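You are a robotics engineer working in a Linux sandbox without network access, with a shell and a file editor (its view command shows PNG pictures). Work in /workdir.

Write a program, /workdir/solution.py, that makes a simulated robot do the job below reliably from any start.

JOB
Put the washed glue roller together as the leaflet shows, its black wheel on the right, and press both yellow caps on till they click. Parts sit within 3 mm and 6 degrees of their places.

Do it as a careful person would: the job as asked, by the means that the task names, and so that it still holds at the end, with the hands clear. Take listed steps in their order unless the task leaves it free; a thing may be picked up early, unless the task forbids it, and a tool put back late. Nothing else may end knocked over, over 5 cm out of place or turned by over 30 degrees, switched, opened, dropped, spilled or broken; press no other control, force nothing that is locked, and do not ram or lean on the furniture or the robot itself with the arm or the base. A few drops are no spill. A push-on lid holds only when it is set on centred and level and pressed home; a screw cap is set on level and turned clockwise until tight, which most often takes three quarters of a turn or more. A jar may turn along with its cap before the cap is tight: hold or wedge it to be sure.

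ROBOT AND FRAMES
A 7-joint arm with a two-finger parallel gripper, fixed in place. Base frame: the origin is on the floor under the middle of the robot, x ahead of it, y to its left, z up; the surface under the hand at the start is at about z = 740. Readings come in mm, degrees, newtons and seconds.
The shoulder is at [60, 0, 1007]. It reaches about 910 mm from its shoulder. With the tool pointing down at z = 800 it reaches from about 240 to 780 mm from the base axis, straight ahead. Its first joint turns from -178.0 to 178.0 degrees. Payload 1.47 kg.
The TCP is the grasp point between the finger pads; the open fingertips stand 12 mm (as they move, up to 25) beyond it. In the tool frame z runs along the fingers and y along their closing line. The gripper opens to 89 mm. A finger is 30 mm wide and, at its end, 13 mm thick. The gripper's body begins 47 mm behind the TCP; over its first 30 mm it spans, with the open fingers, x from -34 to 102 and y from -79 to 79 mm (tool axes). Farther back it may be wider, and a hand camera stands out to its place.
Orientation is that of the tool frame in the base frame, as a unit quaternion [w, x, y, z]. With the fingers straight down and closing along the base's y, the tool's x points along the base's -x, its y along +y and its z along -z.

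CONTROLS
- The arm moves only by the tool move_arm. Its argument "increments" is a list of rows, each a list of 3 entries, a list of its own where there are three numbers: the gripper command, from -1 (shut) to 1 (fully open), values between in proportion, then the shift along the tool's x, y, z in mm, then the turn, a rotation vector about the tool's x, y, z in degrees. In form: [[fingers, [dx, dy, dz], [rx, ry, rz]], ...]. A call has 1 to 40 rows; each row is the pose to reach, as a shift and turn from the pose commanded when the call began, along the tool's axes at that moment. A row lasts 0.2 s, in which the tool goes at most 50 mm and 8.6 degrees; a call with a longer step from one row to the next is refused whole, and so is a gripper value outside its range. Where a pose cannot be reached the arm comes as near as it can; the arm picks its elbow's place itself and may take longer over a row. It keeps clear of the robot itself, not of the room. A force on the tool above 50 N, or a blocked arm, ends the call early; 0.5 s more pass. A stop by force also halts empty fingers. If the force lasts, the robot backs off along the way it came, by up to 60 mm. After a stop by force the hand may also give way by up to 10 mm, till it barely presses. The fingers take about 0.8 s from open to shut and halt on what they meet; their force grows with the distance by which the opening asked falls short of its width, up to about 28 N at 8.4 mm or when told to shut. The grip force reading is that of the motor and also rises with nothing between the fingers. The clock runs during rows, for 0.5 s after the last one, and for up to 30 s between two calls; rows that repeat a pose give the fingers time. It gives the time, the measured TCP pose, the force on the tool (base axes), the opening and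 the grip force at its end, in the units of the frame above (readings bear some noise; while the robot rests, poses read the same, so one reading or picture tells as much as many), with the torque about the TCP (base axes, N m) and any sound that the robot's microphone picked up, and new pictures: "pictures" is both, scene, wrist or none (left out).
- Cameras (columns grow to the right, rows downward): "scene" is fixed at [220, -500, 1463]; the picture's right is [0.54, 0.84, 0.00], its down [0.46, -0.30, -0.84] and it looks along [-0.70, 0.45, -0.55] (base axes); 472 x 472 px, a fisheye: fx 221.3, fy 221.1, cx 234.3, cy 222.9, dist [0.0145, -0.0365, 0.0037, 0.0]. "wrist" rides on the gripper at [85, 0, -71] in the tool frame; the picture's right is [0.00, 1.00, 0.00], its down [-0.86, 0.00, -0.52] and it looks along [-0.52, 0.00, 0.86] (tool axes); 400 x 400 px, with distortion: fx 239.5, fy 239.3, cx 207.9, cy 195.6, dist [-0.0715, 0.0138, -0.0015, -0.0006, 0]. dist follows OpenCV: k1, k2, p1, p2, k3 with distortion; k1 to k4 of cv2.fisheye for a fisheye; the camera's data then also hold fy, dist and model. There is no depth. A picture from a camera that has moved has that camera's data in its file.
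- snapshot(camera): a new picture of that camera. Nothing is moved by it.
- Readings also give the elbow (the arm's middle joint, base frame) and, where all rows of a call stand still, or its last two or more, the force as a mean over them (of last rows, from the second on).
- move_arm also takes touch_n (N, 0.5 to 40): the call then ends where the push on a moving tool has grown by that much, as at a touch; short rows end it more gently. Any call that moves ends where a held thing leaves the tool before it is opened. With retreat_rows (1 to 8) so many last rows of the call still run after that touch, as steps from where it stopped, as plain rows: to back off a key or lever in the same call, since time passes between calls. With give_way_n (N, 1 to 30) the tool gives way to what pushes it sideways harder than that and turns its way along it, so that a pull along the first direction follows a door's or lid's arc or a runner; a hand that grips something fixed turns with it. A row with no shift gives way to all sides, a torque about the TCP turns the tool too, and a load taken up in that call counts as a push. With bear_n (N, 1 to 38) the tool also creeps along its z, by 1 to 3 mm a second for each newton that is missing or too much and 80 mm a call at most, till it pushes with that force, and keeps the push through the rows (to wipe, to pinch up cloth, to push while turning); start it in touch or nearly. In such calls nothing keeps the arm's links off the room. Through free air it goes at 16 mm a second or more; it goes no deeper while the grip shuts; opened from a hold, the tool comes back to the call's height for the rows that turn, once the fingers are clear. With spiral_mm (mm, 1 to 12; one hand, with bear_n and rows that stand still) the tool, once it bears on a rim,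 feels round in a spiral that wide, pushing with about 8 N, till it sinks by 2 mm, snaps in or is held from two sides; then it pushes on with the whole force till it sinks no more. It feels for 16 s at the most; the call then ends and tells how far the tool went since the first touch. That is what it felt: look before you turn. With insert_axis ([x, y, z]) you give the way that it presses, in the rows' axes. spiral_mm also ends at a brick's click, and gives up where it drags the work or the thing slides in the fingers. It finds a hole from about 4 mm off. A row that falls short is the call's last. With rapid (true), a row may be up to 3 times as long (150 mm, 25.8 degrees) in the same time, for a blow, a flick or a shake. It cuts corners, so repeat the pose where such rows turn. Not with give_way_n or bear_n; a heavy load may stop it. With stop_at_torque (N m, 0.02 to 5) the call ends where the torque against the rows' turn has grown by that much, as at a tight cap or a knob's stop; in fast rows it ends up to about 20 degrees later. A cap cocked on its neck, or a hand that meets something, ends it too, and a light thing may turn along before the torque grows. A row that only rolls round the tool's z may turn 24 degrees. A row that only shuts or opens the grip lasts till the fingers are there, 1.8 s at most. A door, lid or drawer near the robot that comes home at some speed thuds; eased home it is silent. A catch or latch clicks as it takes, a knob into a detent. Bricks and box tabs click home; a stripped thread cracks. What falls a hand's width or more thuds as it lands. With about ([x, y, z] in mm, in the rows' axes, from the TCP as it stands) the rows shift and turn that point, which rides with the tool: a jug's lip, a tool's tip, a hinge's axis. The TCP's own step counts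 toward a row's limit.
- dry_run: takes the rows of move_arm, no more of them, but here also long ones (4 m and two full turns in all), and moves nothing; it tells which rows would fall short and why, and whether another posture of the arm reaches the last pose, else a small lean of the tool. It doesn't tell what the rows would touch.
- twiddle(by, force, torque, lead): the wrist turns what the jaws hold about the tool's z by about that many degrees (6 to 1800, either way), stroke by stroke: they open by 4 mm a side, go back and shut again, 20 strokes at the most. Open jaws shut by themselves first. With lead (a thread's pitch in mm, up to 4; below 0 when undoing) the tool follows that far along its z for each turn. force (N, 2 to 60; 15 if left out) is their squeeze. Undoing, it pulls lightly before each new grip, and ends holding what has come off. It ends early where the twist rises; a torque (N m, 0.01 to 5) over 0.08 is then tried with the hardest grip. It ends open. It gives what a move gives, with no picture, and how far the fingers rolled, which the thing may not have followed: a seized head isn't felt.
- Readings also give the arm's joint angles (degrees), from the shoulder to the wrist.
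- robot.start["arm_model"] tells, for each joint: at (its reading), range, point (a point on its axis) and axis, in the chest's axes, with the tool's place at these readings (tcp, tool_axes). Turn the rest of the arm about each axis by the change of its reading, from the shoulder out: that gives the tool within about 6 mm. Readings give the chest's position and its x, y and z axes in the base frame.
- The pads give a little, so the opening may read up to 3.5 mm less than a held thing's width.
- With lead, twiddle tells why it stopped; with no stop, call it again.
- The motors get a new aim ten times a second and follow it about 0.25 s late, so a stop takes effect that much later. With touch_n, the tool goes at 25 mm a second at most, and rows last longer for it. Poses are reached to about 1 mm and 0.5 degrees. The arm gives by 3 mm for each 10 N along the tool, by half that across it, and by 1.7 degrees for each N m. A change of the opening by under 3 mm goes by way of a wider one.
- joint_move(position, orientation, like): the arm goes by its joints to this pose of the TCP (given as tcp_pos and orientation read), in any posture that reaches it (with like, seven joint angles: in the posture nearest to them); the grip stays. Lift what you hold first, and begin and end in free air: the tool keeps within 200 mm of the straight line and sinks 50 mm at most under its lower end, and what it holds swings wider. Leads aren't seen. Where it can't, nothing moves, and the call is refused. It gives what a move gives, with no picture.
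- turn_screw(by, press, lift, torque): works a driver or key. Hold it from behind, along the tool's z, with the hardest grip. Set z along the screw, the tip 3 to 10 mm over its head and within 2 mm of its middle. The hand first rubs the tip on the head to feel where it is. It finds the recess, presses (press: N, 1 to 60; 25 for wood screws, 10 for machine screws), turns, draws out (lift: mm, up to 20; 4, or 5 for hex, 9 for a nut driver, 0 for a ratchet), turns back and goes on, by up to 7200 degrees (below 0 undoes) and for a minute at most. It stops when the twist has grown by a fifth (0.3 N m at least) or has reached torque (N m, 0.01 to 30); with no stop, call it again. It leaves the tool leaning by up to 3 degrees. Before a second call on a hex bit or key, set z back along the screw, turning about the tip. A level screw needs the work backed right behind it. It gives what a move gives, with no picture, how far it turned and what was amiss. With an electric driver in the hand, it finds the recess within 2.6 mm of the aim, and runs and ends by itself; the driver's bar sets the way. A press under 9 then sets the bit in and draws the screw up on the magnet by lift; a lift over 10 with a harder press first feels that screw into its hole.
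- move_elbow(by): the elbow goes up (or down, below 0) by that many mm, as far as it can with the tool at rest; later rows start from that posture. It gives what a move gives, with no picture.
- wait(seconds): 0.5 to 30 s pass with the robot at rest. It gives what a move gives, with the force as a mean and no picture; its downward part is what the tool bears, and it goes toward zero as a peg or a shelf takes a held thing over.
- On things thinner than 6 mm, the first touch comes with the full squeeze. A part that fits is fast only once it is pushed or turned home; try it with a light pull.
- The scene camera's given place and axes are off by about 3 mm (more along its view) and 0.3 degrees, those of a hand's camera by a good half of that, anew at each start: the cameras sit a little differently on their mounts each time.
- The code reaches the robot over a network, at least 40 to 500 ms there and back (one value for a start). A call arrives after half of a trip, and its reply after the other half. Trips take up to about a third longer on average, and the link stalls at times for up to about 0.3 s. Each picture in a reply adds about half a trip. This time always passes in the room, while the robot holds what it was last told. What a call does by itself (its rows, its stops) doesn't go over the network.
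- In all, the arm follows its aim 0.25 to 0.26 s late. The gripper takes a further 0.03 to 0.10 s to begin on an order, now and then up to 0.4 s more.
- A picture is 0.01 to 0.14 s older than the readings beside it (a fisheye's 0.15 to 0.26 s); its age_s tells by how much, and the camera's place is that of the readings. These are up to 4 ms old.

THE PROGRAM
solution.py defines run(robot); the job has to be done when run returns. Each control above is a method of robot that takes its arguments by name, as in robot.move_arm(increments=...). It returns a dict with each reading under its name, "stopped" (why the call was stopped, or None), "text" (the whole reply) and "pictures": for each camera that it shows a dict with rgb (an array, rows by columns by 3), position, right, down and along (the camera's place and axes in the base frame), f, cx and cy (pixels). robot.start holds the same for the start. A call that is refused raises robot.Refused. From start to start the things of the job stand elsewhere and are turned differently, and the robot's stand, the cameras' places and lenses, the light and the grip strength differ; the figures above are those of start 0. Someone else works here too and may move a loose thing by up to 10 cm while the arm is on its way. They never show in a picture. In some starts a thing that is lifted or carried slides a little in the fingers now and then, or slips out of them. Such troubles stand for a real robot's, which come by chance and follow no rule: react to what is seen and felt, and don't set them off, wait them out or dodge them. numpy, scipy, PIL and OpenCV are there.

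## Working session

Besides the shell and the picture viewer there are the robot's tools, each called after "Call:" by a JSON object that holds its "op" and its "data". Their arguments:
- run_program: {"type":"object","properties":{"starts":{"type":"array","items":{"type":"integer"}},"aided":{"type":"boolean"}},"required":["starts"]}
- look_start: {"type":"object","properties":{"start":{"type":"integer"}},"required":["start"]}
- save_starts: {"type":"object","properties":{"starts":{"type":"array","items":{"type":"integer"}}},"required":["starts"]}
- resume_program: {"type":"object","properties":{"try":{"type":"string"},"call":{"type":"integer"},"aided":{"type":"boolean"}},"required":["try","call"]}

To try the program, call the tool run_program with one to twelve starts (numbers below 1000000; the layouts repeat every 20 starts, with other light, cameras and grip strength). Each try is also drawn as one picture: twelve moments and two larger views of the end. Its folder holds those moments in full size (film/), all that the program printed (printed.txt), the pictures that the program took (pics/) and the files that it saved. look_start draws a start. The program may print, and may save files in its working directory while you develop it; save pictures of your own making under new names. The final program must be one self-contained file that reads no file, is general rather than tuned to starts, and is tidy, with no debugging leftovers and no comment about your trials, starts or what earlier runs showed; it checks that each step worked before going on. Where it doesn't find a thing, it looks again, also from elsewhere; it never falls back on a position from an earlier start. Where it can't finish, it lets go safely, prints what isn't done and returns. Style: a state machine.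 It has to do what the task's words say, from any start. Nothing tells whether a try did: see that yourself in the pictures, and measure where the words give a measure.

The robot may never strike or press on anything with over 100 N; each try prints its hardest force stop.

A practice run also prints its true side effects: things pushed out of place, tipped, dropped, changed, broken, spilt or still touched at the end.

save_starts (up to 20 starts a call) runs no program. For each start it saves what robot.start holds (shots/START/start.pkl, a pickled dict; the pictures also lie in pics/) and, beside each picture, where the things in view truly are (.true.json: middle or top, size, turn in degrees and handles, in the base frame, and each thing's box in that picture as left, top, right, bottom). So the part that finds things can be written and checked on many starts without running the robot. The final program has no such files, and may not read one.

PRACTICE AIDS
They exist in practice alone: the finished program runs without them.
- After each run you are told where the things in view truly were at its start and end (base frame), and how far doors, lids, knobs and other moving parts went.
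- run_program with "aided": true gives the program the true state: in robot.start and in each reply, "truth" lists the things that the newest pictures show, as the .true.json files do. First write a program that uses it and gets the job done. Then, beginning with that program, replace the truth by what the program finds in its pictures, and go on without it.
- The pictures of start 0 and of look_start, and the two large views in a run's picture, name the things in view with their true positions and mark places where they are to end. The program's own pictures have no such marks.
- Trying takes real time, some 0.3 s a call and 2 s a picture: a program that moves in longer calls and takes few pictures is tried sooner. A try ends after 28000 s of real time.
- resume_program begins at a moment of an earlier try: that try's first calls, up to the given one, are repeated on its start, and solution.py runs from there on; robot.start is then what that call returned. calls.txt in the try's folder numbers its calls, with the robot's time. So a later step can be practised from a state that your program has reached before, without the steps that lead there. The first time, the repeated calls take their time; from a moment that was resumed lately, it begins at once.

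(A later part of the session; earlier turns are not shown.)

```bash
cd /workdir && ls -la . src tools runs | head -120 && cat src/10_geometry.py src/20_shapes.py
```

```text
.:
total 64
drwxr-xr-x  9 agent agent  4096 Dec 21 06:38 .
drwxr-xr-x 22 root  root   4096 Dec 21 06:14 ..
drwxr-xr-x  2 agent agent  4096 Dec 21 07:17 out
drwxr-xr-x  2 agent agent  4096 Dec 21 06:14 pics
drwxr-xr-x 31 agent agent  4096 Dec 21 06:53 runs
drwxr-xr-x 22 agent agent  4096 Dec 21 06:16 shots
-rw-r--r--  1 agent agent 28655 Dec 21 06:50 solution.py
drwxr-xr-x  2 agent agent  4096 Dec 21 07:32 src
drwxr-xr-x  3 agent agent  4096 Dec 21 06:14 start0
drwxr-xr-x  2 agent agent  4096 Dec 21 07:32 tools

runs:
total 124
drwxr-xr-x 31 agent agent 4096 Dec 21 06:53 .
drwxr-xr-x  9 agent agent 4096 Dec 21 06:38 ..
drwxr-xr-x  3 agent agent 4096 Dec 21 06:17 002_start1
drwxr-xr-x  4 agent agent 4096 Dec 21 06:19 003_start5
drwxr-xr-x  4 agent agent 4096 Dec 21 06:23 004_start5
drwxr-xr-x  4 agent agent 4096 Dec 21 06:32 005_start5
drwxr-xr-x  4 agent agent 4096 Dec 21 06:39 006_start5
drwxr-xr-x  4 agent agent 4096 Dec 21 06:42 007_start5
drwxr-xr-x  4 agent agent 4096 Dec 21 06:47 008_start5
drwxr-xr-x  4 agent agent 4096 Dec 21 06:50 009_start100
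drwxr-xr-x  4 agent agent 4096 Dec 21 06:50 009_start102
drwxr-xr-x  4 agent agent 4096 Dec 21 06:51 010_start120
drwxr-xr-x  4 agent agent 4096 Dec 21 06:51 010_start121
drwxr-xr-x  4 agent agent 4096 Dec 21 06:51 010_start122
drwxr-xr-x  4 agent agent 4096 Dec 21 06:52 010_start123
drwxr-xr-x  4 agent agent 4096 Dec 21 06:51 010_start124
drwxr-xr-x  4 agent agent 4096 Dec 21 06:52 010_start125
drwxr-xr-x  4 agent agent 4096 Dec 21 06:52 010_start126
drwxr-xr-x  4 agent agent 4096 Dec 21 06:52 010_start127
drwxr-xr-x  4 agent agent 4096 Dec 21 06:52 010_start128
drwxr-xr-x  4 agent agent 4096 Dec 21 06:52 010_start129
drwxr-xr-x  4 agent agent 4096 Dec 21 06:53 011_start130
drwxr-xr-x  4 agent agent 4096 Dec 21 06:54 011_start131
drwxr-xr-x  4 agent agent 4096 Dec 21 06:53 011_start132
drwxr-xr-x  4 agent agent 4096 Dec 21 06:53 011_start133
drwxr-xr-x  4 agent agent 4096 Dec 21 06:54 011_start134
drwxr-xr-x  4 agent agent 4096 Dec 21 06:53 011_start135
drwxr-xr-x  4 agent agent 4096 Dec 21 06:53 011_start136
drwxr-xr-x  4 agent agent 4096 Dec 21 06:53 011_start137
drwxr-xr-x  4 agent agent 4096 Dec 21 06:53 011_start138
drwxr-xr-x  4 agent agent 4096 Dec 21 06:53 011_start139

src:
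total 68
drwxr-xr-x 2 agent agent  4096 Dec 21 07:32 .
drwxr-xr-x 9 agent agent  4096 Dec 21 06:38 ..
-rw-r--r-- 1 agent agent  2364 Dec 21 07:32 10_geometry.py
-rw-r--r-- 1 agent agent 17215 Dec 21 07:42 20_shapes.py
-rw-r--r-- 1 agent agent 10854 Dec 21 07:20 30_vision.py
-rw-r--r-- 1 agent agent  7309 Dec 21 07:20 40_search.py
-rw-r--r-- 1 agent agent  9130 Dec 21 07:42 45_plan.py
-rw-r--r-- 1 agent agent  3543 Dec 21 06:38 50_arm.py

tools:
total 128
drwxr-xr-x 2 agent agent 4096 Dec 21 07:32 .
drwxr-xr-x 9 agent agent 4096 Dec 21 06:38 ..
-rw-r--r-- 1 agent agent 3810 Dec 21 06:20 base.py
-rw-r--r-- 1 agent agent 1306 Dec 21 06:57 col0.py
-rw-r--r-- 1 agent agent 1010 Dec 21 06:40 dev.py
-rw-r--r-- 1 agent agent 5238 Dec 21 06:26 edge0.py
-rw-r--r-- 1 agent agent  945 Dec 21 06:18 ex1.py
-rw-r--r-- 1 agent agent 1238 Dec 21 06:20 ex2.py
-rw-r--r-- 1 agent agent 1527 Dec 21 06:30 ex3.py
-rw-r--r-- 1 agent agent 1356 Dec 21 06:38 ex4.py
-rw-r--r-- 1 agent agent 1005 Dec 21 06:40 ex5.py
-rw-r--r-- 1 agent agent 2508 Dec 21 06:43 ex6.py
-rw-r--r-- 1 agent agent  588 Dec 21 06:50 ex7.py
-rw-r--r-- 1 agent agent 2216 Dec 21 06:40 exlib.py
-rw-r--r-- 1 agent agent 1793 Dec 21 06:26 fitframe.py
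-rw-r--r-- 1 agent agent 1287 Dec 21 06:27 fitframe2.py
-rw-r--r-- 1 agent agent 3967 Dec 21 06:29 fitparts.py
-rw-r--r-- 1 agent agent  934 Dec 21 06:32 micro.py
-rwxr-xr-x 1 agent agent  112 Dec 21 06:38 mk.sh
-rw-r--r-- 1 agent agent  427 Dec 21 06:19 mont.py
-rw-r--r-- 1 agent agent 1405 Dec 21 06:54 off.py
-rw-r--r-- 1 agent agent  799 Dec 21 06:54 ortho0.py
-rw-r--r-- 1 agent agent  620 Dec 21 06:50 show.py
-rw-r--r-- 1 agent agent  663 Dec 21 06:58 t1.py
-rw-r--r-- 1 agent agent  844 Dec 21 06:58 t2.py
-rw-r--r-- 1 agent agent 1303 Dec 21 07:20 t3.py
-rw-r--r-- 1 agent agent  369 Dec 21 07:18 t4.py
-rw-r--r-- 1 agent agent  693 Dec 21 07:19 t5.py
-rw-r--r-- 1 agent agent 1434 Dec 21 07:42 t6.py
-rw-r--r-- 1 agent agent 1013 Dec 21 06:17 tab.py
-rw-r--r-- 1 agent agent 1547 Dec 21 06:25 vis0.py
"""Assemble the glue roller: trough, wiper, brass roller, rubber roller, two caps, shelf.

Every part is found by fitting its known outline to wrist-camera pictures, gripped where the
hand is clear of all that is known, aimed by sight against the frame and seated by feel.
Lengths are in mm, angles in degrees, forces in N; poses are 4 x 4 matrices in the base frame.
"""
import collections
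import functools
import itertools

import cv2
import numpy as np
from scipy.linalg import block_diag
from scipy.spatial.transform import Rotation

TABLE = 740.0
SHOULDER = np.array([60.0, 0.0, 1007.0])
X, Y, Z = np.eye(3)


# ---------------------------------------------------------------- poses

def pose(position=(0, 0, 0), axes=None):
    result = np.eye(4)
    result[:3, 3] = position
    if axes is not None:
        result[:3, :3] = axes
    return result


def shift(x=0.0, y=0.0, z=0.0):
    return pose((x, y, z))


def turn(x=0.0, y=0.0, z=0.0):
    return pose(axes=Rotation.from_rotvec([x, y, z], degrees=True).as_matrix())


def twist(six):
    """The pose of a shift (first three) and a rotation vector (last three)."""
    return shift(*six[:3]) @ turn(*six[3:])


def untwist(p):
    return np.r_[p[:3, 3], Rotation.from_matrix(p[:3, :3]).as_rotvec(degrees=True)]


def inverse(p):
    return pose(-p[:3, :3].T @ p[:3, 3], p[:3, :3].T)


def apply(p, points):
    return np.asarray(points, float) @ p[:3, :3].T + p[:3, 3]


def blend(a, b, share):
    return a @ twist(share * untwist(inverse(a) @ b))


def norm(v):
    return np.linalg.norm(v, axis=-1)


def unit(v):
    return v / np.maximum(norm(v), 1e-9)[..., None]


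def wrap(angle):
    return (angle + 180.0) % 360.0 - 180.0


def heading(v):
    return float(np.degrees(np.arctan2(v[1], v[0])))


def direction(angle):
    return np.array([np.cos(np.radians(angle)), np.sin(np.radians(angle)), 0.0])


def azimuth(position):
    return heading(np.asarray(position) - SHOULDER)


def hand(position, yaw, lean=(0, 0, 0)):
    """The tool pointing down with its x at the heading yaw, then leant by a rotation vector."""
    return shift(*position) @ turn(*lean) @ turn(z=yaw) @ turn(x=180)


def yaw_and_lean(tool):
    along = tool[:3, 2]
    axis = np.cross(-Z, along)
    lean = unit(axis) * np.degrees(np.arctan2(norm(axis), -along[2]))
    return heading((turn(*-lean) @ tool)[:3, 0]), lean


# ---------------------------------------------------------------- shapes

# A way to grip a shape: the fingers close along one of its axes, on faces that are so wide apart,
# at one of the anchors. Their tips sink below the anchor; the faces rise above it.
Grip = collections.namedtuple("Grip", "axis width anchors sinks rise cost")


class Shape:
    """A solid of boxes and of rods along its axes, with the edges that a camera can see."""

    def __init__(self, colour=None, rests=(), twins=()):
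        self.colour = colour
        self.rests = rests                      # how it may lie on the table, the usual way first
        self.twins = [np.eye(4), *twins]        # turns that leave it looking the same
        self.grips = []
        self.rolls = False
        self.low, self.high = np.zeros((0, 3)), np.zeros((0, 3))
        self.rods, self.round_sides = [], []
        self.points, self.tangents = np.zeros((0, 3)), np.zeros((0, 3))
        self.patches = np.zeros((0, 3))         # points of its surface that have its colour
        self.black_patches = np.zeros((0, 3))

    def shell(self):
        return self.skin(7.0)

    def bounds(self):
        return self.skin(6.0).min(0), self.skin(6.0).max(0)

    def radius(self):
        return float(norm(self.skin(30.0)).max())

    def box(self, a, b):
        self.low = np.vstack([self.low, np.minimum(a, b)])
        self.high = np.vstack([self.high, np.maximum(a, b)])

    def rod(self, centre, axis, a, b, radius, outlined=True):
        self.rods.append((np.array(centre, float), axis, min(a, b), max(a, b), radius))
        if outlined:
            self.round_sides.append(self.rods[-1])

    def edge(self, a, b, spacing=3.0, trim=1.2):
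        a, b = np.array(a, float), np.array(b, float)
        length = norm(b - a)
        trim = min(trim, 0.4 * length)
        count = max(1, round((length - 2 * trim) / spacing))
        steps = trim + (length - 2 * trim) * (np.arange(count) + 0.5) / count
        self.points = np.vstack([self.points, a + steps[:, None] * unit(b - a)])
        self.tangents = np.vstack([self.tangents, np.tile(unit(b - a), (count, 1))])

    def loop(self, corners, z, **style):
        for a, b in zip(corners, corners[1:] + corners[:1]):
            self.edge((*a, z), (*b, z), **style)

    def rectangle(self, a, b, z, **style):
        self.loop([(-a, -b), (a, -b), (a, b), (-a, b)], z, **style)

    def ring(self, centre, axis, radius, count):
        angles = np.arange(count)[:, None] * 2 * np.pi / count
        u, v = np.eye(3)[(axis + 1) % 3], np.eye(3)[(axis + 2) % 3]
        self.points = np.vstack([self.points, centre + radius * (np.cos(angles) * u + np.sin(angles) * v)])
        self.tangents = np.vstack([self.tangents, np.cos(angles) * v - np.sin(angles) * u])

    def paint(self, xs, ys, zs):
        self.patches = np.vstack([self.patches, list(itertools.product(xs, ys, zs))])

    def outline(self, eye):
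        """Points and tangents of all edges, with the rods' sides as seen from the eye."""
        points, tangents = [self.points], [self.tangents]
        for centre, axis, a, b, radius in self.round_sides:
            along = np.eye(3)[axis]
            toward = (eye - centre) * (1 - along)
            share = min(radius / norm(toward), 0.99)
            steps = np.arange(a + 1.5, b - 1, 3.0)[:, None] * along
            for side in (1, -1):
                out = share * unit(toward) + side * np.sqrt(1 - share ** 2) * np.cross(along, unit(toward))
                points.append(centre + radius * out + steps)
                tangents.append(np.tile(along, (len(steps), 1)))
        return np.vstack(points), np.vstack(tangents)

    def hides(self, eye, points, grow=-0.3):
        """Which points lie behind the solid, grown by so much, as seen from the eye."""
        rays = points - eye
        rays = np.where(np.abs(rays) < 1e-9, 1e-9, rays)
        a = (self.low - grow - eye)[:, None] / rays
        b = (self.high + grow - eye)[:, None] / rays
        enter, leave = np.minimum(a, b).max(2), np.maximum(a, b).min(2)
        hidden = ((enter < leave) & (enter < 1) & (leave > 0)).any(0)
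        for centre, axis, low, high, radius in self.rods:
            across = [i for i in range(3) if i != axis]
            start, flat = (eye - centre)[across], rays[:, across]
            square, half = (flat ** 2).sum(1), flat @ start
            reach = half ** 2 - square * (start @ start - (radius + grow) ** 2)
            root = np.sqrt(np.maximum(reach, 0))
            a, b = (low - grow - eye[axis]) / rays[:, axis], (high + grow - eye[axis]) / rays[:, axis]
            enter = np.maximum((-half - root) / square, np.minimum(a, b))
            leave = np.minimum((-half + root) / square, np.maximum(a, b))
            hidden |= (reach > 0) & (enter < leave) & (enter < 1) & (leave > 0)
        return hidden

    def clearance(self, points, limit):
        """How near the nearest of the points comes to the solid (below 0 inside), up to a limit."""
        def outside(excess):
            return (norm(np.maximum(excess, 0)) + np.minimum(excess.max(-1), 0)).min()

        points = points[((points > self.bounds[0] - limit) & (points < self.bounds[1] + limit)).all(1)]
        if not len(points):
            return limit
        near = ((points.max(0) > self.low - limit) & (points.min(0) < self.high + limit)).all(1)
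        gaps = [outside(np.maximum(low - points, points - high)) for low, high in zip(self.low[near], self.high[near])]
        for centre, axis, low, high, radius in self.rods:
            radial = norm((points - centre) * (1 - np.eye(3)[axis])) - radius
            gaps.append(outside(np.c_[radial, np.maximum(low - points[:, axis], points[:, axis] - high)]))
        return min(gaps + [limit])

    def skin(self, spacing):
        """Points all over the surface."""
        def steps(a, b):
            return np.linspace(a, b, int(np.ceil((b - a) / spacing)) + 1)

        points = []
        for low, high in zip(self.low, self.high):
            grid = np.stack(np.meshgrid(*map(steps, low, high)), -1).reshape(-1, 3)
            points.append(grid[((grid == low) | (grid == high)).any(1)])
        for centre, axis, low, high, radius in self.rods:
            angles = steps(0, 2 * np.pi * radius)[1:, None] / radius
            e = np.roll(np.eye(3), -axis, axis=0)
            circle = centre + radius * (np.cos(angles) * e[1] + np.sin(angles) * e[2])
            points += [circle + h * e[0] for h in steps(low, high)]
        return np.vstack(points)


def frame_shape():
    """Origin on the table between the axle slots; x to the right, the posts toward -y."""
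    s = Shape("red", [shift()])
    s.box((-89.7, -81.8, 0), (89.7, 54.4, 10.3))
    s.box((-86, -78, 0), (86, 50.5, 12))
    for z in (10.3, 4.0):
        s.loop([(-89.7, -81.8), (89.7, -81.8), (89.7, 54.4), (-89.7, 54.4)], z, trim=4, spacing=4)
    s.paint((-84, -55, -20, 20, 55, 84), (-75, -42, -15, 15, 46), (12,))
    for side in (1, -1):
        inner, middle, outer = 66.1 * side, 72.0 * side, 78.0 * side
        s.box((inner, -23.9, 0), (outer, -4.6, 105.9))
        s.box((inner, -23.9, 0), (outer, 22.6, 52))
        s.box((inner, -23.9, 0), (outer, 37.9, 48))
        s.box((inner, 4.6, 0), (outer, 22.6, 105.9))
        s.box((inner, 26.4, 0), (outer, 37.9, 105.9))
        s.box((middle, 4.6, 0), (outer, 37.9, 105.9))
        s.box((-50, 29.3 * side, 0), (50, 32.7 * side, 15))
        s.loop([(inner, -23.9), (outer, -23.9), (outer, -4.6), (inner, -4.6)], 105.9, spacing=2)
        s.loop([(inner, 4.6), (outer, 4.6), (outer, 37.9), (inner, 37.9), (inner, 26.4),
                (middle, 26.4), (middle, 22.6), (inner, 22.6)], 105.9, spacing=2)
        for x in (inner, outer):
            for y, z in ((-23.9, 12), (37.9, 12), (-4.6, 52), (4.6, 52)):
                s.edge((x, y, z), (x, y, 105.9), spacing=4)
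        for y in (22.6, 26.4):
            s.edge((inner, y, 48), (inner, y, 105.9), spacing=4)
        s.edge((inner, -23.9, 12), (inner, 37.9, 12), spacing=4)
        s.paint((inner, outer), (-14, 13, 32), (40, 70, 98))
        s.rod((40 * side, -56, 0), 2, 12, 65.6, 6.8)
        s.rod((40 * side, -56, 0), 2, 65.6, 75.0, 3.5, outlined=False)
        s.ring((40 * side, -56, 65.6), 2, 6.8, 16)
    return s


def trough_shape():
    s = Shape("grey", [shift(z=14), shift(z=13.5) @ turn(x=180), shift(z=27.7) @ turn(x=90)], [turn(z=180)])
    s.box((-63.6, -27.7, -14), (63.6, 27.7, -11))
    for side in (1, -1):
        s.box((-63.6, 25.3 * side, -14), (63.6, 27.7 * side, 13.5))
        s.box((61.2 * side, -27.7, -14), (63.6 * side, 27.7, 13.5))
    s.grips = [Grip(1, 56, [(0, 0, 0), (-18, 0, 0), (18, 0, 0)], (4, 0), 13, 0),
               Grip(2, 28, [(0, 14, 0), (0, -14, 0)], (4,), 13, 2)]
    s.rectangle(63.6, 27.7, 13.5, trim=7)
    s.rectangle(61.2, 25.3, 13.5, trim=5)
    s.rectangle(63.6, 27.7, -12, trim=7)
    s.paint((-50, -25, 0, 25, 50), (-26.5, 26.5), (13.5,))
    s.paint((-50, -25, 0, 25, 50), (-14, 0, 14), (-14, -11))
    s.paint((-50, -25, 0, 25, 50), (-27.7, 27.7), (0,))
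    return s


def wiper_shape():
    leaning = [shift(z=9) @ turn(x=angle) @ shift(z=25) for angle in (0, 25, 48, 68, 90)]
    s = Shape("blue", leaning + [shift(z=26), shift(z=1.5) @ turn(x=90)], [turn(z=180)])
    s.box((-71.2, -1.5, -26), (71.2, 1.5, -3.6))
    s.box((-15.9, -1.5, -26), (15.9, 1.5, 26))
    s.grips = [Grip(1, 3, [(0, 0, 13)], (10, 13, 6), 13, 0),
               Grip(0, 32, [(0, 0, 10)], (7, 4), 3, 3), Grip(0, 32, [(0, 0, 8)], (1.2,), 1.5, 6)]
    for y in (1.5, -1.5):
        s.edge((-71.2, y, -26), (71.2, y, -26))
        s.edge((-13, y, 26), (13, y, 26), spacing=2)
        for side in (1, -1):
            s.edge((71.2 * side, y, -26), (71.2 * side, y, -3.6), spacing=1.5)
            s.edge((71.2 * side, y, -3.6), (15.9 * side, y, -3.6))
            s.edge((15.9 * side, y, -3.6), (15.9 * side, y, 23), spacing=2)
    for side, z in itertools.product((1, -1), (-26, -3.6)):
        s.edge((71.2 * side, -1.5, z), (71.2 * side, 1.5, z), spacing=0.4, trim=0.9)
    s.paint((-64, -54, -30, -20, -8, 8, 20, 30, 54, 64), (-1.5, 1.5), (-18, -10))
    s.paint((-9, 0, 9), (-1.5, 1.5), (2, 11, 19))
    return s


def roller_shape(colour, radius, in_rack, wheel):
    """Origin in the middle of the barrel, x along the axle toward the wheel, if it has one."""
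    s = Shape(colour, [shift(z=z) for z in (in_rack, radius + 0.3, radius + 9)], [] if wheel else [turn(z=180)])
    s.rolls = True
    s.grips = [Grip(1, 2 * radius, [(x, 0, 0) for x in (10 * wheel, 24, -20, 36, -35)], (8, 6), 1, 0)]
    centre = (0, 0, 0)
    s.rod(centre, 0, -53.2, 53.2, radius)
    s.rod(centre, 0, -81.6, 86 if wheel else 81.6, 3.95, outlined=False)
    for side in (1, -1):
        s.rod(centre, 0, 64.5 * side, 81.6 * side, 3.95)
        s.rod(centre, 0, 59.8 * side, 63.8 * side, 6.6, outlined=False)
        s.ring((53.2 * side, 0, 0), 0, radius - 0.7, 32)
        s.ring((63.8 * side, 0, 0), 0, 6.4, 12)
        if side < 0 or not wheel:
            s.ring((81.5 * side, 0, 0), 0, 3.8, 10)
    if wheel:
        s.rod(centre, 0, 86.1, 99.6, 20.7)
        s.ring((86.1, 0, 0), 0, 20.5, 32)
        s.ring((99.6, 0, 0), 0, 20.5, 32)
        s.black_patches = np.array([(93, *20.7 * direction(angle)[:2]) for angle in range(0, 360, 15)])
    for angle in range(0, 360, 30):
        y, z, _ = radius * direction(angle)
        s.paint((-45, -27, -9, 9, 27, 45), (y,), (z,))
    return s


def cap_shape():
    """The channel runs along y and opens toward -z."""
    s = Shape("yellow", [shift(z=9.8), shift(z=9.4) @ turn(x=180), shift(z=9.6) @ turn(y=90),
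                         shift(z=13.7) @ turn(x=90)], [turn(z=180)])
    s.box((-9.6, -13.7, -2), (9.6, 13.7, 9.4))
    s.grips = [Grip(axis, width, [(0, 0, 0)], (4, 7, 1), 10, cost) for axis, width, cost in ((0, 20, 0), (1, 28, 3), (2, 20, 5))]
    s.rectangle(9.6, 13.7, 9.4, spacing=1.5, trim=2)
    for side in (1, -1):
        s.box((6.5 * side, -13.7, -9.8), (9.6 * side, 13.7, 0))
        for x in (6.5, 9.6):
            s.edge((x * side, -13.7, -9.8), (x * side, 13.7, -9.8), spacing=1.5)
        s.edge((-6.5, 13.7 * side, -2), (6.5, 13.7 * side, -2), spacing=1.5)
        for y in (13.7, -13.7):
            s.edge((9.6 * side, y, -9.8), (9.6 * side, y, 9.4), spacing=1.5)
            s.edge((6.5 * side, y, -9.8), (6.5 * side, y, -2), spacing=1.5)
            s.edge((6.5 * side, y, -9.8), (9.6 * side, y, -9.8), spacing=1.5)
    s.paint((-6, 0, 6), (-10, 0, 10), (9.4,))
    s.paint((-4, 4), (-10, 0, 10), (-2,))
    s.paint((-9.6, 9.6), (-10, 0, 10), (-6, 0, 6))
    s.paint((-6, 0, 6), (-13.7, 13.7), (1, 6))
    return s


def shelf_shape():
    s = Shape("beech", [shift(z=4.8), shift(z=23.9) @ turn(x=90)], [turn(z=180), turn(x=180), turn(y=180)])
    s.box((-56, -23.9, -4.7), (56, 23.9, 4.7))
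    s.grips = [Grip(1, 48, [(0, 0, 0), (-12, 0, 0), (12, 0, 0)], (2.8,), 4.7, 0), Grip(2, 10, [(0, 10, 0), (0, -10, 0)], (4,), 13, 2)]
    for z in (4.7, -4.7):
        s.rectangle(56, 23.9, z, spacing=2.5, trim=2)
        for x in (40, -40):
            s.ring((x, 0, z), 2, 4.1, 16)
    s.paint((-51, -28, -10, 10, 28, 51), (-18, 0, 18), (-4.7, 4.7))
    return s


def rack_shape():
    """Origin on the table under the rubber roller's forks; the wiper's pegs lie toward +y."""
    s = Shape("oak", [shift()])
    s.box((-74, -120, 0), (74, 108, 8))
    for z in (8, 1):
        s.loop([(-74, -120), (74, -120), (74, 108), (-74, 108)], z, spacing=5, trim=3)
    s.paint((-60, -20, 20, 60), (-112, -45, -28, 28, 50, 98), (8,))
    for side, flank in itertools.product((1, -1), (1, -1)):
        for y, axle in ((0, 34), (-80, 38)):
            s.box((65 * side, y, 0), (70.5 * side, y + 12.2 * flank, axle - 4))
            s.box((65 * side, y + 5 * flank, 0), (70.5 * side, y + 12.2 * flank, axle + 7))
            s.loop([(65 * side, y + 5 * flank), (70.5 * side, y + 5 * flank),
                    (70.5 * side, y + 12.2 * flank), (65 * side, y + 12.2 * flank)], axle + 7)
        s.box((42.5 * side, 74 + 2.3 * flank, 0), (47.5 * side, 74 + 10 * flank, 22))
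        s.loop([(42.5 * side, 74 + 2.3 * flank), (47.5 * side, 74 + 2.3 * flank),
                (47.5 * side, 74 + 10 * flank), (42.5 * side, 74 + 10 * flank)], 22)
    return s


def leaflet_shape():
    """A tent of card. Origin at the foot of the printed face, z up that face, y into the tent."""
    s = Shape("white", [turn(x=-30)])
    for depth, height in ((3, 299), (40, 295), (80, 252), (120, 204), (168, 155)):
        s.box((-210, 0, 0.5 * (depth - 40) * (depth > 40)), (210, depth, height))
    corners = [(-210, 0, 1), (210, 0, 1), (210, 0, 298), (-210, 0, 298)]
    for a, b in zip(corners, corners[1:] + corners[:1]):
        s.edge(a, b, spacing=10)
    s.paint((-190, -85, -55, 55, 85, 190), (0,), (25, 70, 110, 170, 220, 285))
    return s


def reach_of_tips(opening):
    """How far the fingertips stand beyond the TCP."""
    return float(np.interp(opening, (0, 25, 44, 58, 71, 89), (25, 25, 23.7, 21, 17.8, 12.2)))


@functools.cache
def gripper_shape(opening, as_seen=False):
    """The hand in the tool frame: all that may collide, or only what hides things from its camera."""
    s = Shape()
    gap, tip = opening / 2, reach_of_tips(opening)
    for side in (1, -1):
        s.box((-15, gap * side, tip - 45), (15, (gap + (9 if as_seen else 13)) * side, tip))
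        s.box((-15, gap * side, tip - 45), (15, (gap + 13) * side, tip - 16))
        s.box((-18, gap * side, tip - 54), (18, (gap + 23) * side, tip - 39))
        s.box((-18, gap * side, -77), (18, max(gap + 35, 50) * side, tip - 52))
    if not as_seen:
        s.box((-37, -58, -77), (105, 58, -44))
        s.box((-43, -58, -130), (111, 58, -77))
        s.box((-55, -55, -300), (55, 55, -130))
    return s


FRAME, RACK, LEAFLET = frame_shape(), rack_shape(), leaflet_shape()
TROUGH, WIPER, CAP, SHELF = trough_shape(), wiper_shape(), cap_shape(), shelf_shape()
BRASS, RUBBER = roller_shape("brass", 19.9, 38, wheel=True), roller_shape("black", 11.9, 34, wheel=False)


class Thing:
    """A shape at a pose. Its slack tells how far a fit may shift and turn it, along its slack axes."""
    ON_TABLE = (30, 30, 0.3, 0.08, 0.08, 20)
    FREE = (30, 30, 30, 20, 20, 20)

    def __init__(self, shape, at, slack=ON_TABLE, slack_axes=np.eye(3)):
        self.shape, self.pose = shape, at
        self.slack, self.slack_axes = slack, slack_axes
        self.support = 0.0      # share of its visible edges that the last fit found
        self.seen = 0           # how many edge points were in view
        self.credit = 0.0       # how sure it is to be there

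    @property
    def position(self):
        return self.pose[:3, 3]

    def hides(self, eye, points, grow):
        rays = unit(points - eye)
        near = norm(np.cross(self.position - eye, rays)) < self.shape.radius + 2
        hidden = np.zeros(len(points), bool)
        if near.any():
            back = inverse(self.pose)
            hidden[near] = self.shape.hides(apply(back, eye), apply(back, points[near]), grow)
        return hidden
```

```bash
cd /workdir && cat src/30_vision.py src/40_search.py
```

```text
# ---------------------------------------------------------------- seeing

CAMERA_IN_TOOL = shift(85.3, 0, -70.8) @ turn(y=-31.2) @ turn(z=90)
COLOURS = {     # hue and its spread, range of saturation, range of brightness
    "red": ((2, 13), (0.24, 2), (0.12, 9)),
    "yellow": ((46, 11), (0.5, 2), (0.35, 9)),
    "brass": ((46, 12), (0.45, 2), (0.12, 9)),
    "beech": ((34, 9), (0.22, 0.62), (0.6, 9)),
    "oak": ((26, 9), (0.27, 0.7), (0.5, 9)),
    "blue": ((222, 35), (0.15, 2), (0.12, 9)),
    "black": ((0, 200), (-1, 0.33), (-1, 0.68)),
    "grey": ((0, 200), (-1, 0.2), (0.5, 9)),
    "white": ((0, 200), (-1, 0.22), (1.28, 9)),
    "table": ((0, 200), (-1, 0.11), (0.5, 9)),
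}


class View:
    """A wrist picture with the pose of the camera that took it."""

    def __init__(self, picture, tcp_position, opening, mount):
        self.data = picture
        self.smooth = cv2.GaussianBlur(picture["rgb"].astype(np.float32), (0, 0), 0.6)
        axes = Rotation.from_matrix(np.c_[picture["right"], picture["down"], picture["along"]]).as_matrix()
        self.tool = pose(picture["position"], axes) @ inverse(CAMERA_IN_TOOL)
        self.tool[:3, 3] = (self.tool[:3, 3] + tcp_position) / 2
        self.mount = mount      # shared estimate of how the camera really sits on the hand
        self.jitter = np.zeros(6)
        self.fingers = gripper_shape(round(opening), as_seen=True)
        self.maps = {}

    @property
    def camera(self):
        return self.tool @ twist(self.jitter) @ CAMERA_IN_TOOL @ twist(self.mount)

    def project(self, points):
        local = apply(inverse(self.camera), points)
        return np.stack(self.lens(local[..., 0], local[..., 1], local[..., 2]), -1)

    def lens(self, right, down, along):
        k1, k2, p1, p2, k3 = map(float, self.data["dist"])
        along = np.maximum(along, 1.0)
        x, y = np.clip(right / along, -1.5, 1.5), np.clip(down / along, -1.5, 1.5)
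        r = x * x + y * y
        gain = 1 + r * (k1 + r * (k2 + r * k3)) + 2 * (p1 * y + p2 * x)
        return (self.data["f"] * (x * gain + p2 * r) + self.data["cx"],
                self.data["fy"] * (y * gain + p1 * r) + self.data["cy"])

    def rays(self, pixels):
        d = self.data
        matrix = np.array([[d["f"], 0, d["cx"]], [0, d["fy"], d["cy"]], [0, 0, 1.0]])
        flat = cv2.undistortPoints(np.reshape(pixels, (-1, 1, 2)).astype(float), matrix, np.array(d["dist"], float))
        return np.c_[flat[:, 0], np.ones(len(flat))] @ self.camera[:3, :3].T

    def spots(self, points, moves=np.eye(4)[None]):
        """For each move and each point, the index of its pixel in a flattened image."""
        height, width = self.smooth.shape[:2]
        local = (inverse(self.camera) @ moves)[:, :3].transpose(1, 0, 2).astype(np.float32)
        columns, rows = self.lens(*(local @ np.c_[points, np.ones(len(points))].T.astype(np.float32)))
        return (np.clip(rows + 0.5, 0, height - 1).astype(np.int32) * width
                + np.clip(columns + 0.5, 0, width - 1).astype(np.int32))

    def open_field(self):
        """1 where the picture shows the room, 0 on its border and on the hand."""
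        height, width = self.smooth.shape[:2]
        pixels = np.stack(np.meshgrid(np.arange(2, width, 4), np.arange(2, height, 4)), -1).reshape(-1, 2)
        field = self.shows(self.camera[:3, 3] + 400 * self.rays(pixels), pixels).reshape(height // 4, width // 4)
        return cv2.resize(field.astype(np.float32), (width, height), interpolation=cv2.INTER_NEAREST)

    def hsv(self):
        """Hue, saturation and brightness, with the grey of the table as the measure."""
        rgb = self.smooth.reshape(-1, 3)
        top = rgb.max(1)
        grey = rgb[(np.ptp(rgb, axis=1) < 0.17 * top) & (top > 65) & (top < 250)]
        grey = np.vstack([grey, np.full((300, 3), 130.0)])
        warmth = grey[:, 0] / grey[:, 2]
        grey = grey[warmth <= np.percentile(warmth, 45)]
        tint = np.median(grey / grey.mean(1, keepdims=True), 0) * np.percentile(grey.mean(1), 45)
        return cv2.cvtColor((self.smooth / tint).astype(np.float32), cv2.COLOR_RGB2HSV)

    def likeness(self, colour):
        """How well each pixel has that colour, from 0 to 1."""
        def within(value, low, high, soft):
            return np.clip(np.minimum(value - low, high - value) / soft + 0.5, 0, 1)

        if colour not in self.maps:
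            (hue, spread), saturation, brightness = COLOURS[colour]
            h, s, v = np.moveaxis(self.hsv, 2, 0)
            self.maps[colour] = (within(wrap(h - hue), -spread, spread, 4) * within(s, *saturation, 0.08)
                                 * within(v, *brightness, 0.15) * self.open_field)
        return self.maps[colour]

    def edginess(self, reach):
        """For eight directions, how clear a colour step lies within so many pixels."""
        if reach not in self.maps:
            dx, dy = (cv2.Sobel(self.smooth, cv2.CV_32F, *order, scale=1 / 8) for order in ((1, 0), (0, 1)))
            slopes = [norm(dx * n[0] + dy * n[1]) for n in map(direction, np.arange(8) * 22.5)]
            layers = []
            for k, slope in enumerate(slopes):
                step = np.maximum(slope - 1.5 * slopes[k - 4] - 1, 0).astype(np.float32)
                step = step / (step + 5) * cv2.erode(self.open_field, np.ones((5, 5)))
                discs = [cv2.getStructuringElement(cv2.MORPH_ELLIPSE, (2 * r + 1,) * 2) for r in (reach, reach // 2)]
                layers.append(sum(cv2.dilate(step, disc) for disc in discs) / 2)
            self.maps[reach] = np.array(layers)
        return self.maps[reach]

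    def shows(self, points, pixels, others=()):
        """Which points lie in the picture, clear of the hand and of the other things."""
        height, width = self.smooth.shape[:2]
        clear = ((pixels > 4) & (pixels < (width - 5, 0.865 * height))).all(1)
        eye = self.camera[:3, 3]
        clear &= ~Thing(self.fingers, self.tool @ twist(self.jitter)).hides(eye, points, 1.2)
        for other in others:
            clear &= ~other.hides(eye, points, 0.4)
        return clear

    def edges_of(self, thing, others=()):
        """The thing's visible edge points: in the base frame, as pixels, and their normals."""
        camera = self.camera
        eye = apply(inverse(thing.pose), camera[:3, 3])
        local, tangents = thing.shape.outline(eye)
        keep = ~thing.shape.hides(eye, local)
        points, ahead = apply(thing.pose, local[keep]), apply(thing.pose, (local + 0.2 * tangents)[keep])
        pixels = self.project(points)
        along = self.project(ahead) - pixels
        keep = self.shows(points, pixels, others) & (norm(along) > 10 / norm(points - camera[:3, 3]))
        return points[keep], pixels[keep], unit(along[keep])[:, ::-1] * (1, -1)

    def nearest_edges(self, pixels, normals, span):
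        """Along each normal, the offset to the likeliest colour step, and that step's strength."""
        steps = np.arange(-span - 1, span + 1.01, 0.5)
        profile = 0
        for aside in (-1, 0, 1):
            spots = (pixels + aside * normals[:, ::-1] * (-1, 1))[:, None] + steps[:, None] * normals[:, None]
            profile = profile + cv2.remap(self.smooth, spots.astype(np.float32), None, cv2.INTER_CUBIC,
                                          borderMode=cv2.BORDER_REPLICATE) / 3
        slope = norm(profile[:, 2:] - profile[:, :-2])
        inner, offsets = slope[:, 1:-1], steps[2:-2]
        peaks = (inner >= slope[:, :-2]) & (inner > slope[:, 2:])
        merit = peaks * np.minimum(inner, 20 + 0.3 * inner) * np.exp(-(offsets / span) ** 2)
        best, rows = merit.argmax(1), np.arange(len(pixels))
        a, b, c = (slope[rows, best + k] for k in range(3))
        found = merit.max(1) > 0
        return offsets[best] + found * 0.25 * (a - c) / np.minimum(a - 2 * b + c, -1e-6), found * b


def fit(things, views, others=(), spans=(4, 3, 2, 1.5, 1.5), calibrate=False):
    """Move the things, within their slack, until their edges lie on those of the pictures.

    With several views each one's pose may give by its reading noise; with calibrate, the
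    camera's mount is estimated too.
    """
    first = [thing.pose for thing in things]
    jitter = (0.45, 0.45, 0.45, 0.07, 0.07, 0.07) if len(views) > 1 else (1e-3,) * 6
    mount = (2, 2, 2, 0.25, 0.25, 0.25) if calibrate else (1e-3,) * 6
    stiffness = 1 / np.concatenate([t.slack for t in things] + [jitter] * len(views) + [mount]).astype(float) ** 2
    axes = block_diag(*[t.slack_axes for t in things for _ in range(2)], np.eye(6 * len(views) + 6))
    prior = axes * stiffness @ axes.T

    def levers(gradient, arms):
        return np.c_[gradient, np.radians(np.cross(arms, gradient))]

    for span in spans:
        moved = [np.r_[t.position - p[:3, 3], untwist(t.pose @ inverse(p))[3:]] for t, p in zip(things, first)]
        state = np.concatenate(moved + [v.jitter * (len(views) > 1) for v in views] + [views[0].mount * calibrate])
        normal, pull = prior.copy(), -prior @ state
        for i, thing in enumerate(things):
            found = thing.seen = 0
            for j, view in enumerate(views):
                points, pixels, normals = view.edges_of(thing, [t for t in (*things, *others) if t is not thing])
                if len(points) < 3:
                    continue
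                offsets, strength = view.nearest_edges(pixels, normals, span)
                weights = np.clip((strength - 2.5) / 10, 0, 1) / (1 + (offsets / (0.35 * span)) ** 2) ** 2
                found += np.sum(np.clip((strength - 2) / 4, 0, 1) * (np.abs(offsets) < 0.9))
                thing.seen += len(points)
                camera = view.camera
                gradient = np.stack([((view.project(points + 0.01 * e) - pixels) * normals).sum(1) / 0.01
                                     for e in (X, Y, Z)], 1)
                rows = np.zeros((len(points), len(prior)))
                rows[:, 6 * i:6 * i + 6] = levers(gradient, points - thing.position)
                for column, seat in ((6 * (len(things) + j), view.tool), (len(prior) - 6, camera)):
                    rows[:, column:column + 6] = -levers(gradient @ seat[:3, :3], apply(inverse(seat), points))
                normal += rows.T @ (rows * weights[:, None])
                pull += rows.T @ (weights * offsets)
            thing.support = found / max(thing.seen, 1)
        steps = np.linalg.solve(normal, pull).reshape(-1, 6)
        for thing, step in zip(things, steps):
            thing.pose = pose(thing.position + step[:3], (turn(*step[3:]) @ thing.pose)[:3, :3])
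        if len(views) > 1:
            for view, step in zip(views, steps[len(things):]):
                view.jitter = view.jitter + step
        if calibrate:
            views[0].mount += steps[-1]




# ---------------------------------------------------------------- searching

def thinned(points, count):
    return np.linspace(0, len(points) - 1, min(count, len(points))).astype(int)


def tolerance(shape):
    """How coarsely a shape may be searched for."""
    return 12.0 if shape is LEAFLET else 3.0


def colour_marks(thing, view, others, edges):
    """Visible points with the colour they should have: on the thing, on its mark, and round it."""
    camera, shape, gap = view.camera, thing.shape, 2 * tolerance(thing.shape)
    eye = camera[:3, 3]
    marks = []
    for colour, local in ((shape.colour, shape.patches), ("black", shape.black_patches)):
        points = apply(thing.pose, local)
        points = points[~thing.hides(eye, points, -0.3) & view.shows(points, view.project(points), others)]
        marks.append((points[thinned(points, 30)], view.likeness(colour)))
    points, _, normals = edges
    keep = thinned(points, 40)
    aside = gap * normals[keep] @ camera[:3, :2].T
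    halo = np.vstack([points[keep] + aside, points[keep] - aside])
    around = view.likeness("grey") if shape.colour == "grey" else view.open_field - view.likeness(shape.colour)
    return marks + [(halo[~thing.hides(eye, eye + 3 * (halo - eye), 0.6 * gap)], around)]


def agreement(thing, views, others, moves=np.eye(4)[None]):
    """How well edges and colours agree with the thing after each of the moves (in the base frame)."""
    sums, counts = np.zeros((2, 4, len(moves)))
    for view in views:
        edges = points, _, normals = view.edges_of(thing, others)
        if len(points) < 8:
            continue
        keep = thinned(points, 70)
        layers = np.round(np.degrees(np.arctan2(normals[keep, 1], normals[keep, 0])) / 22.5).astype(int) % 8
        reach = tolerance(thing.shape) * view.data["f"] / norm(thing.position - view.camera[:3, 3])
        outline = points[keep], view.edginess(int(np.clip(round(reach), 1, 7)))
        for k, (marks, image) in enumerate([outline] + colour_marks(thing, view, others, edges)):
            spots = view.spots(marks, moves)
            counts[k] += view.open_field.take(spots).sum(1)
            sums[k] += image.take(spots + (0 if k else layers * view.open_field.size)).sum(1)
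    edge, inner = sums[0] / (counts[0] + 12), sums[1] / (counts[1] + 1)
    black, halo = (sums[2:] + 1) / (counts[2:] + 1)
    return edge, (0.05 + 0.95 * inner) * (0.4 + 0.6 * black) * (0.2 + 0.8 * halo)


def credit(thing, views, others):
    """How sure it is that a fitted thing is there, from 0 to 1."""
    return thing.support * thing.seen / (thing.seen + 8) * agreement(thing, views, others)[1][0]


def best_views(position, views, others, count):
    """The views that show most of what lies round a place, the sharpest first."""
    ring = position + np.array([radius * direction(a) for a in range(0, 360, 45) for radius in (20, 60)])
    merits = [view.shows(ring, view.project(ring), others).mean() / norm(position - view.camera[:3, 3]) for view in views]
    return [views[i] for i in np.argsort(merits)[::-1][:count] if merits[i] > 0.3 * max(merits)]


CELL = 6.0
GRID = np.stack(np.meshgrid(np.arange(-300, 1100, CELL), np.arange(-700, 1100, CELL), [TABLE]), -1)[:, :, 0]


def from_above(views, images, height, others):
    """The mean of the views' images, laid out on the grid at that height over the table."""
    points = GRID.reshape(-1, 3) + height * Z
    total, shown = np.zeros(len(points)), np.zeros(len(points))
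    for view, image in zip(views, images):
        spots = view.spots(points)[0]
        field = view.open_field.take(spots) > 0
        for other in others:
            field[field] = ~other.hides(view.camera[:3, 3], points[field], 1.0)
        total += image.take(spots) * field
        shown += field
    return (total / np.maximum(shown, 1)).reshape(GRID.shape[:2]).astype(np.float32)


def table_top(views):
    """Which cells of the grid lie on the table: the hull of the largest grey stretch."""
    grey = from_above(views, [view.likeness("table") for view in views], 0, ()) > 0.7
    grey = cv2.morphologyEx(grey.astype(np.uint8), cv2.MORPH_OPEN, np.ones((7, 7)))
    contours, _ = cv2.findContours(grey, cv2.RETR_EXTERNAL, cv2.CHAIN_APPROX_SIMPLE)
    if contours:
        cv2.fillConvexPoly(grey, cv2.convexHull(max(contours, key=cv2.contourArea)), 2)
    return grey == 2


def likely_places(shape, views, others, region, count):
    """Places within a region of the grid where the shape's colour gathers, the likeliest first."""
    images = [view.likeness(shape.colour) for view in views]
    if shape.colour == "grey":
        images = [cv2.erode(image, np.ones((5, 5))) * view.edginess(1).max(0) for image, view in zip(images, views)]
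    height = apply(shape.rests[0], shape.patches)[:, 2].mean()
    share = region * from_above(views, [cv2.dilate(image, np.ones((3, 3))) for image in images], height, others)
    size = min(shape.radius, 150) / CELL
    share = cv2.GaussianBlur(share, (0, 0), 0.4 * size) - 0.7 * cv2.GaussianBlur(share, (0, 0), 1.2 * size)
    places = []
    while len(places) < count and share.max() > 0.005:
        place = GRID[np.unravel_index(share.argmax(), share.shape)] + height * Z
        places.append(place)
        share[norm(GRID + height * Z - place) < max(0.45 * shape.radius, 20)] = 0
    return places


def search_at(shape, place, rest, views, others):
    """The best fitting pose of a shape that lies in one way near a place, as a thing with its credit."""
    views = best_views(place, views, others, 3)
    step = 1.3 * tolerance(shape)
    offsets = step * np.arange(-2 - shape.radius // (4 * step), 3 + shape.radius // (4 * step))
    moves = np.array([shift(x, y) for x in offsets for y in offsets])
    middle = apply(rest, shape.patches).mean(0) * (1, 1, 0)
    symmetric = any((rest @ twin @ inverse(rest))[2, 2] > 0.99 for twin in shape.twins[1:])
    yaws = np.arange(0, 180 if symmetric else 360, min(15.0, np.degrees(2.6 * tolerance(shape) / shape.radius)))
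    if shape is LEAFLET:
        yaws = azimuth(place) - 90 + yaws[yaws < 130] - 65
    guesses = []
    for yaw in yaws:
        at = shift(*place[:2], TABLE) @ turn(z=yaw) @ shift(*-middle) @ rest
        scores = np.multiply(*agreement(Thing(shape, at), views[:2], others, moves))
        guesses.append((scores.max(), moves[scores.argmax()] @ at))
    peaks = [g for k, g in enumerate(guesses) if g[0] >= max(guesses[k - 1][0], guesses[(k + 1) % len(guesses)][0])]
    things = [Thing(shape, at) for _, at in sorted(peaks, key=lambda g: -g[0])[:2]]
    for thing in things:
        fit([thing], views, others, spans=(12, 8, 6, 4, 3, 2, 1.5) if shape is LEAFLET else (6, 4, 3, 2, 1.5, 1.5))
        thing.credit = credit(thing, views, others)
    return max(things, key=lambda thing: thing.credit)


def search(shape, views, others, region, rests=None, enough=0.6):
    """The most credible thing of that shape within a region of the grid, or None."""
    best = None
    for place in likely_places(shape, views, others, region, 6):
        for rest in rests or shape.rests:
            thing = search_at(shape, place, rest, views, others)
            if best is None or thing.credit > best.credit:
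                best = thing
        if best.credit > enough:
            break
    return best
```

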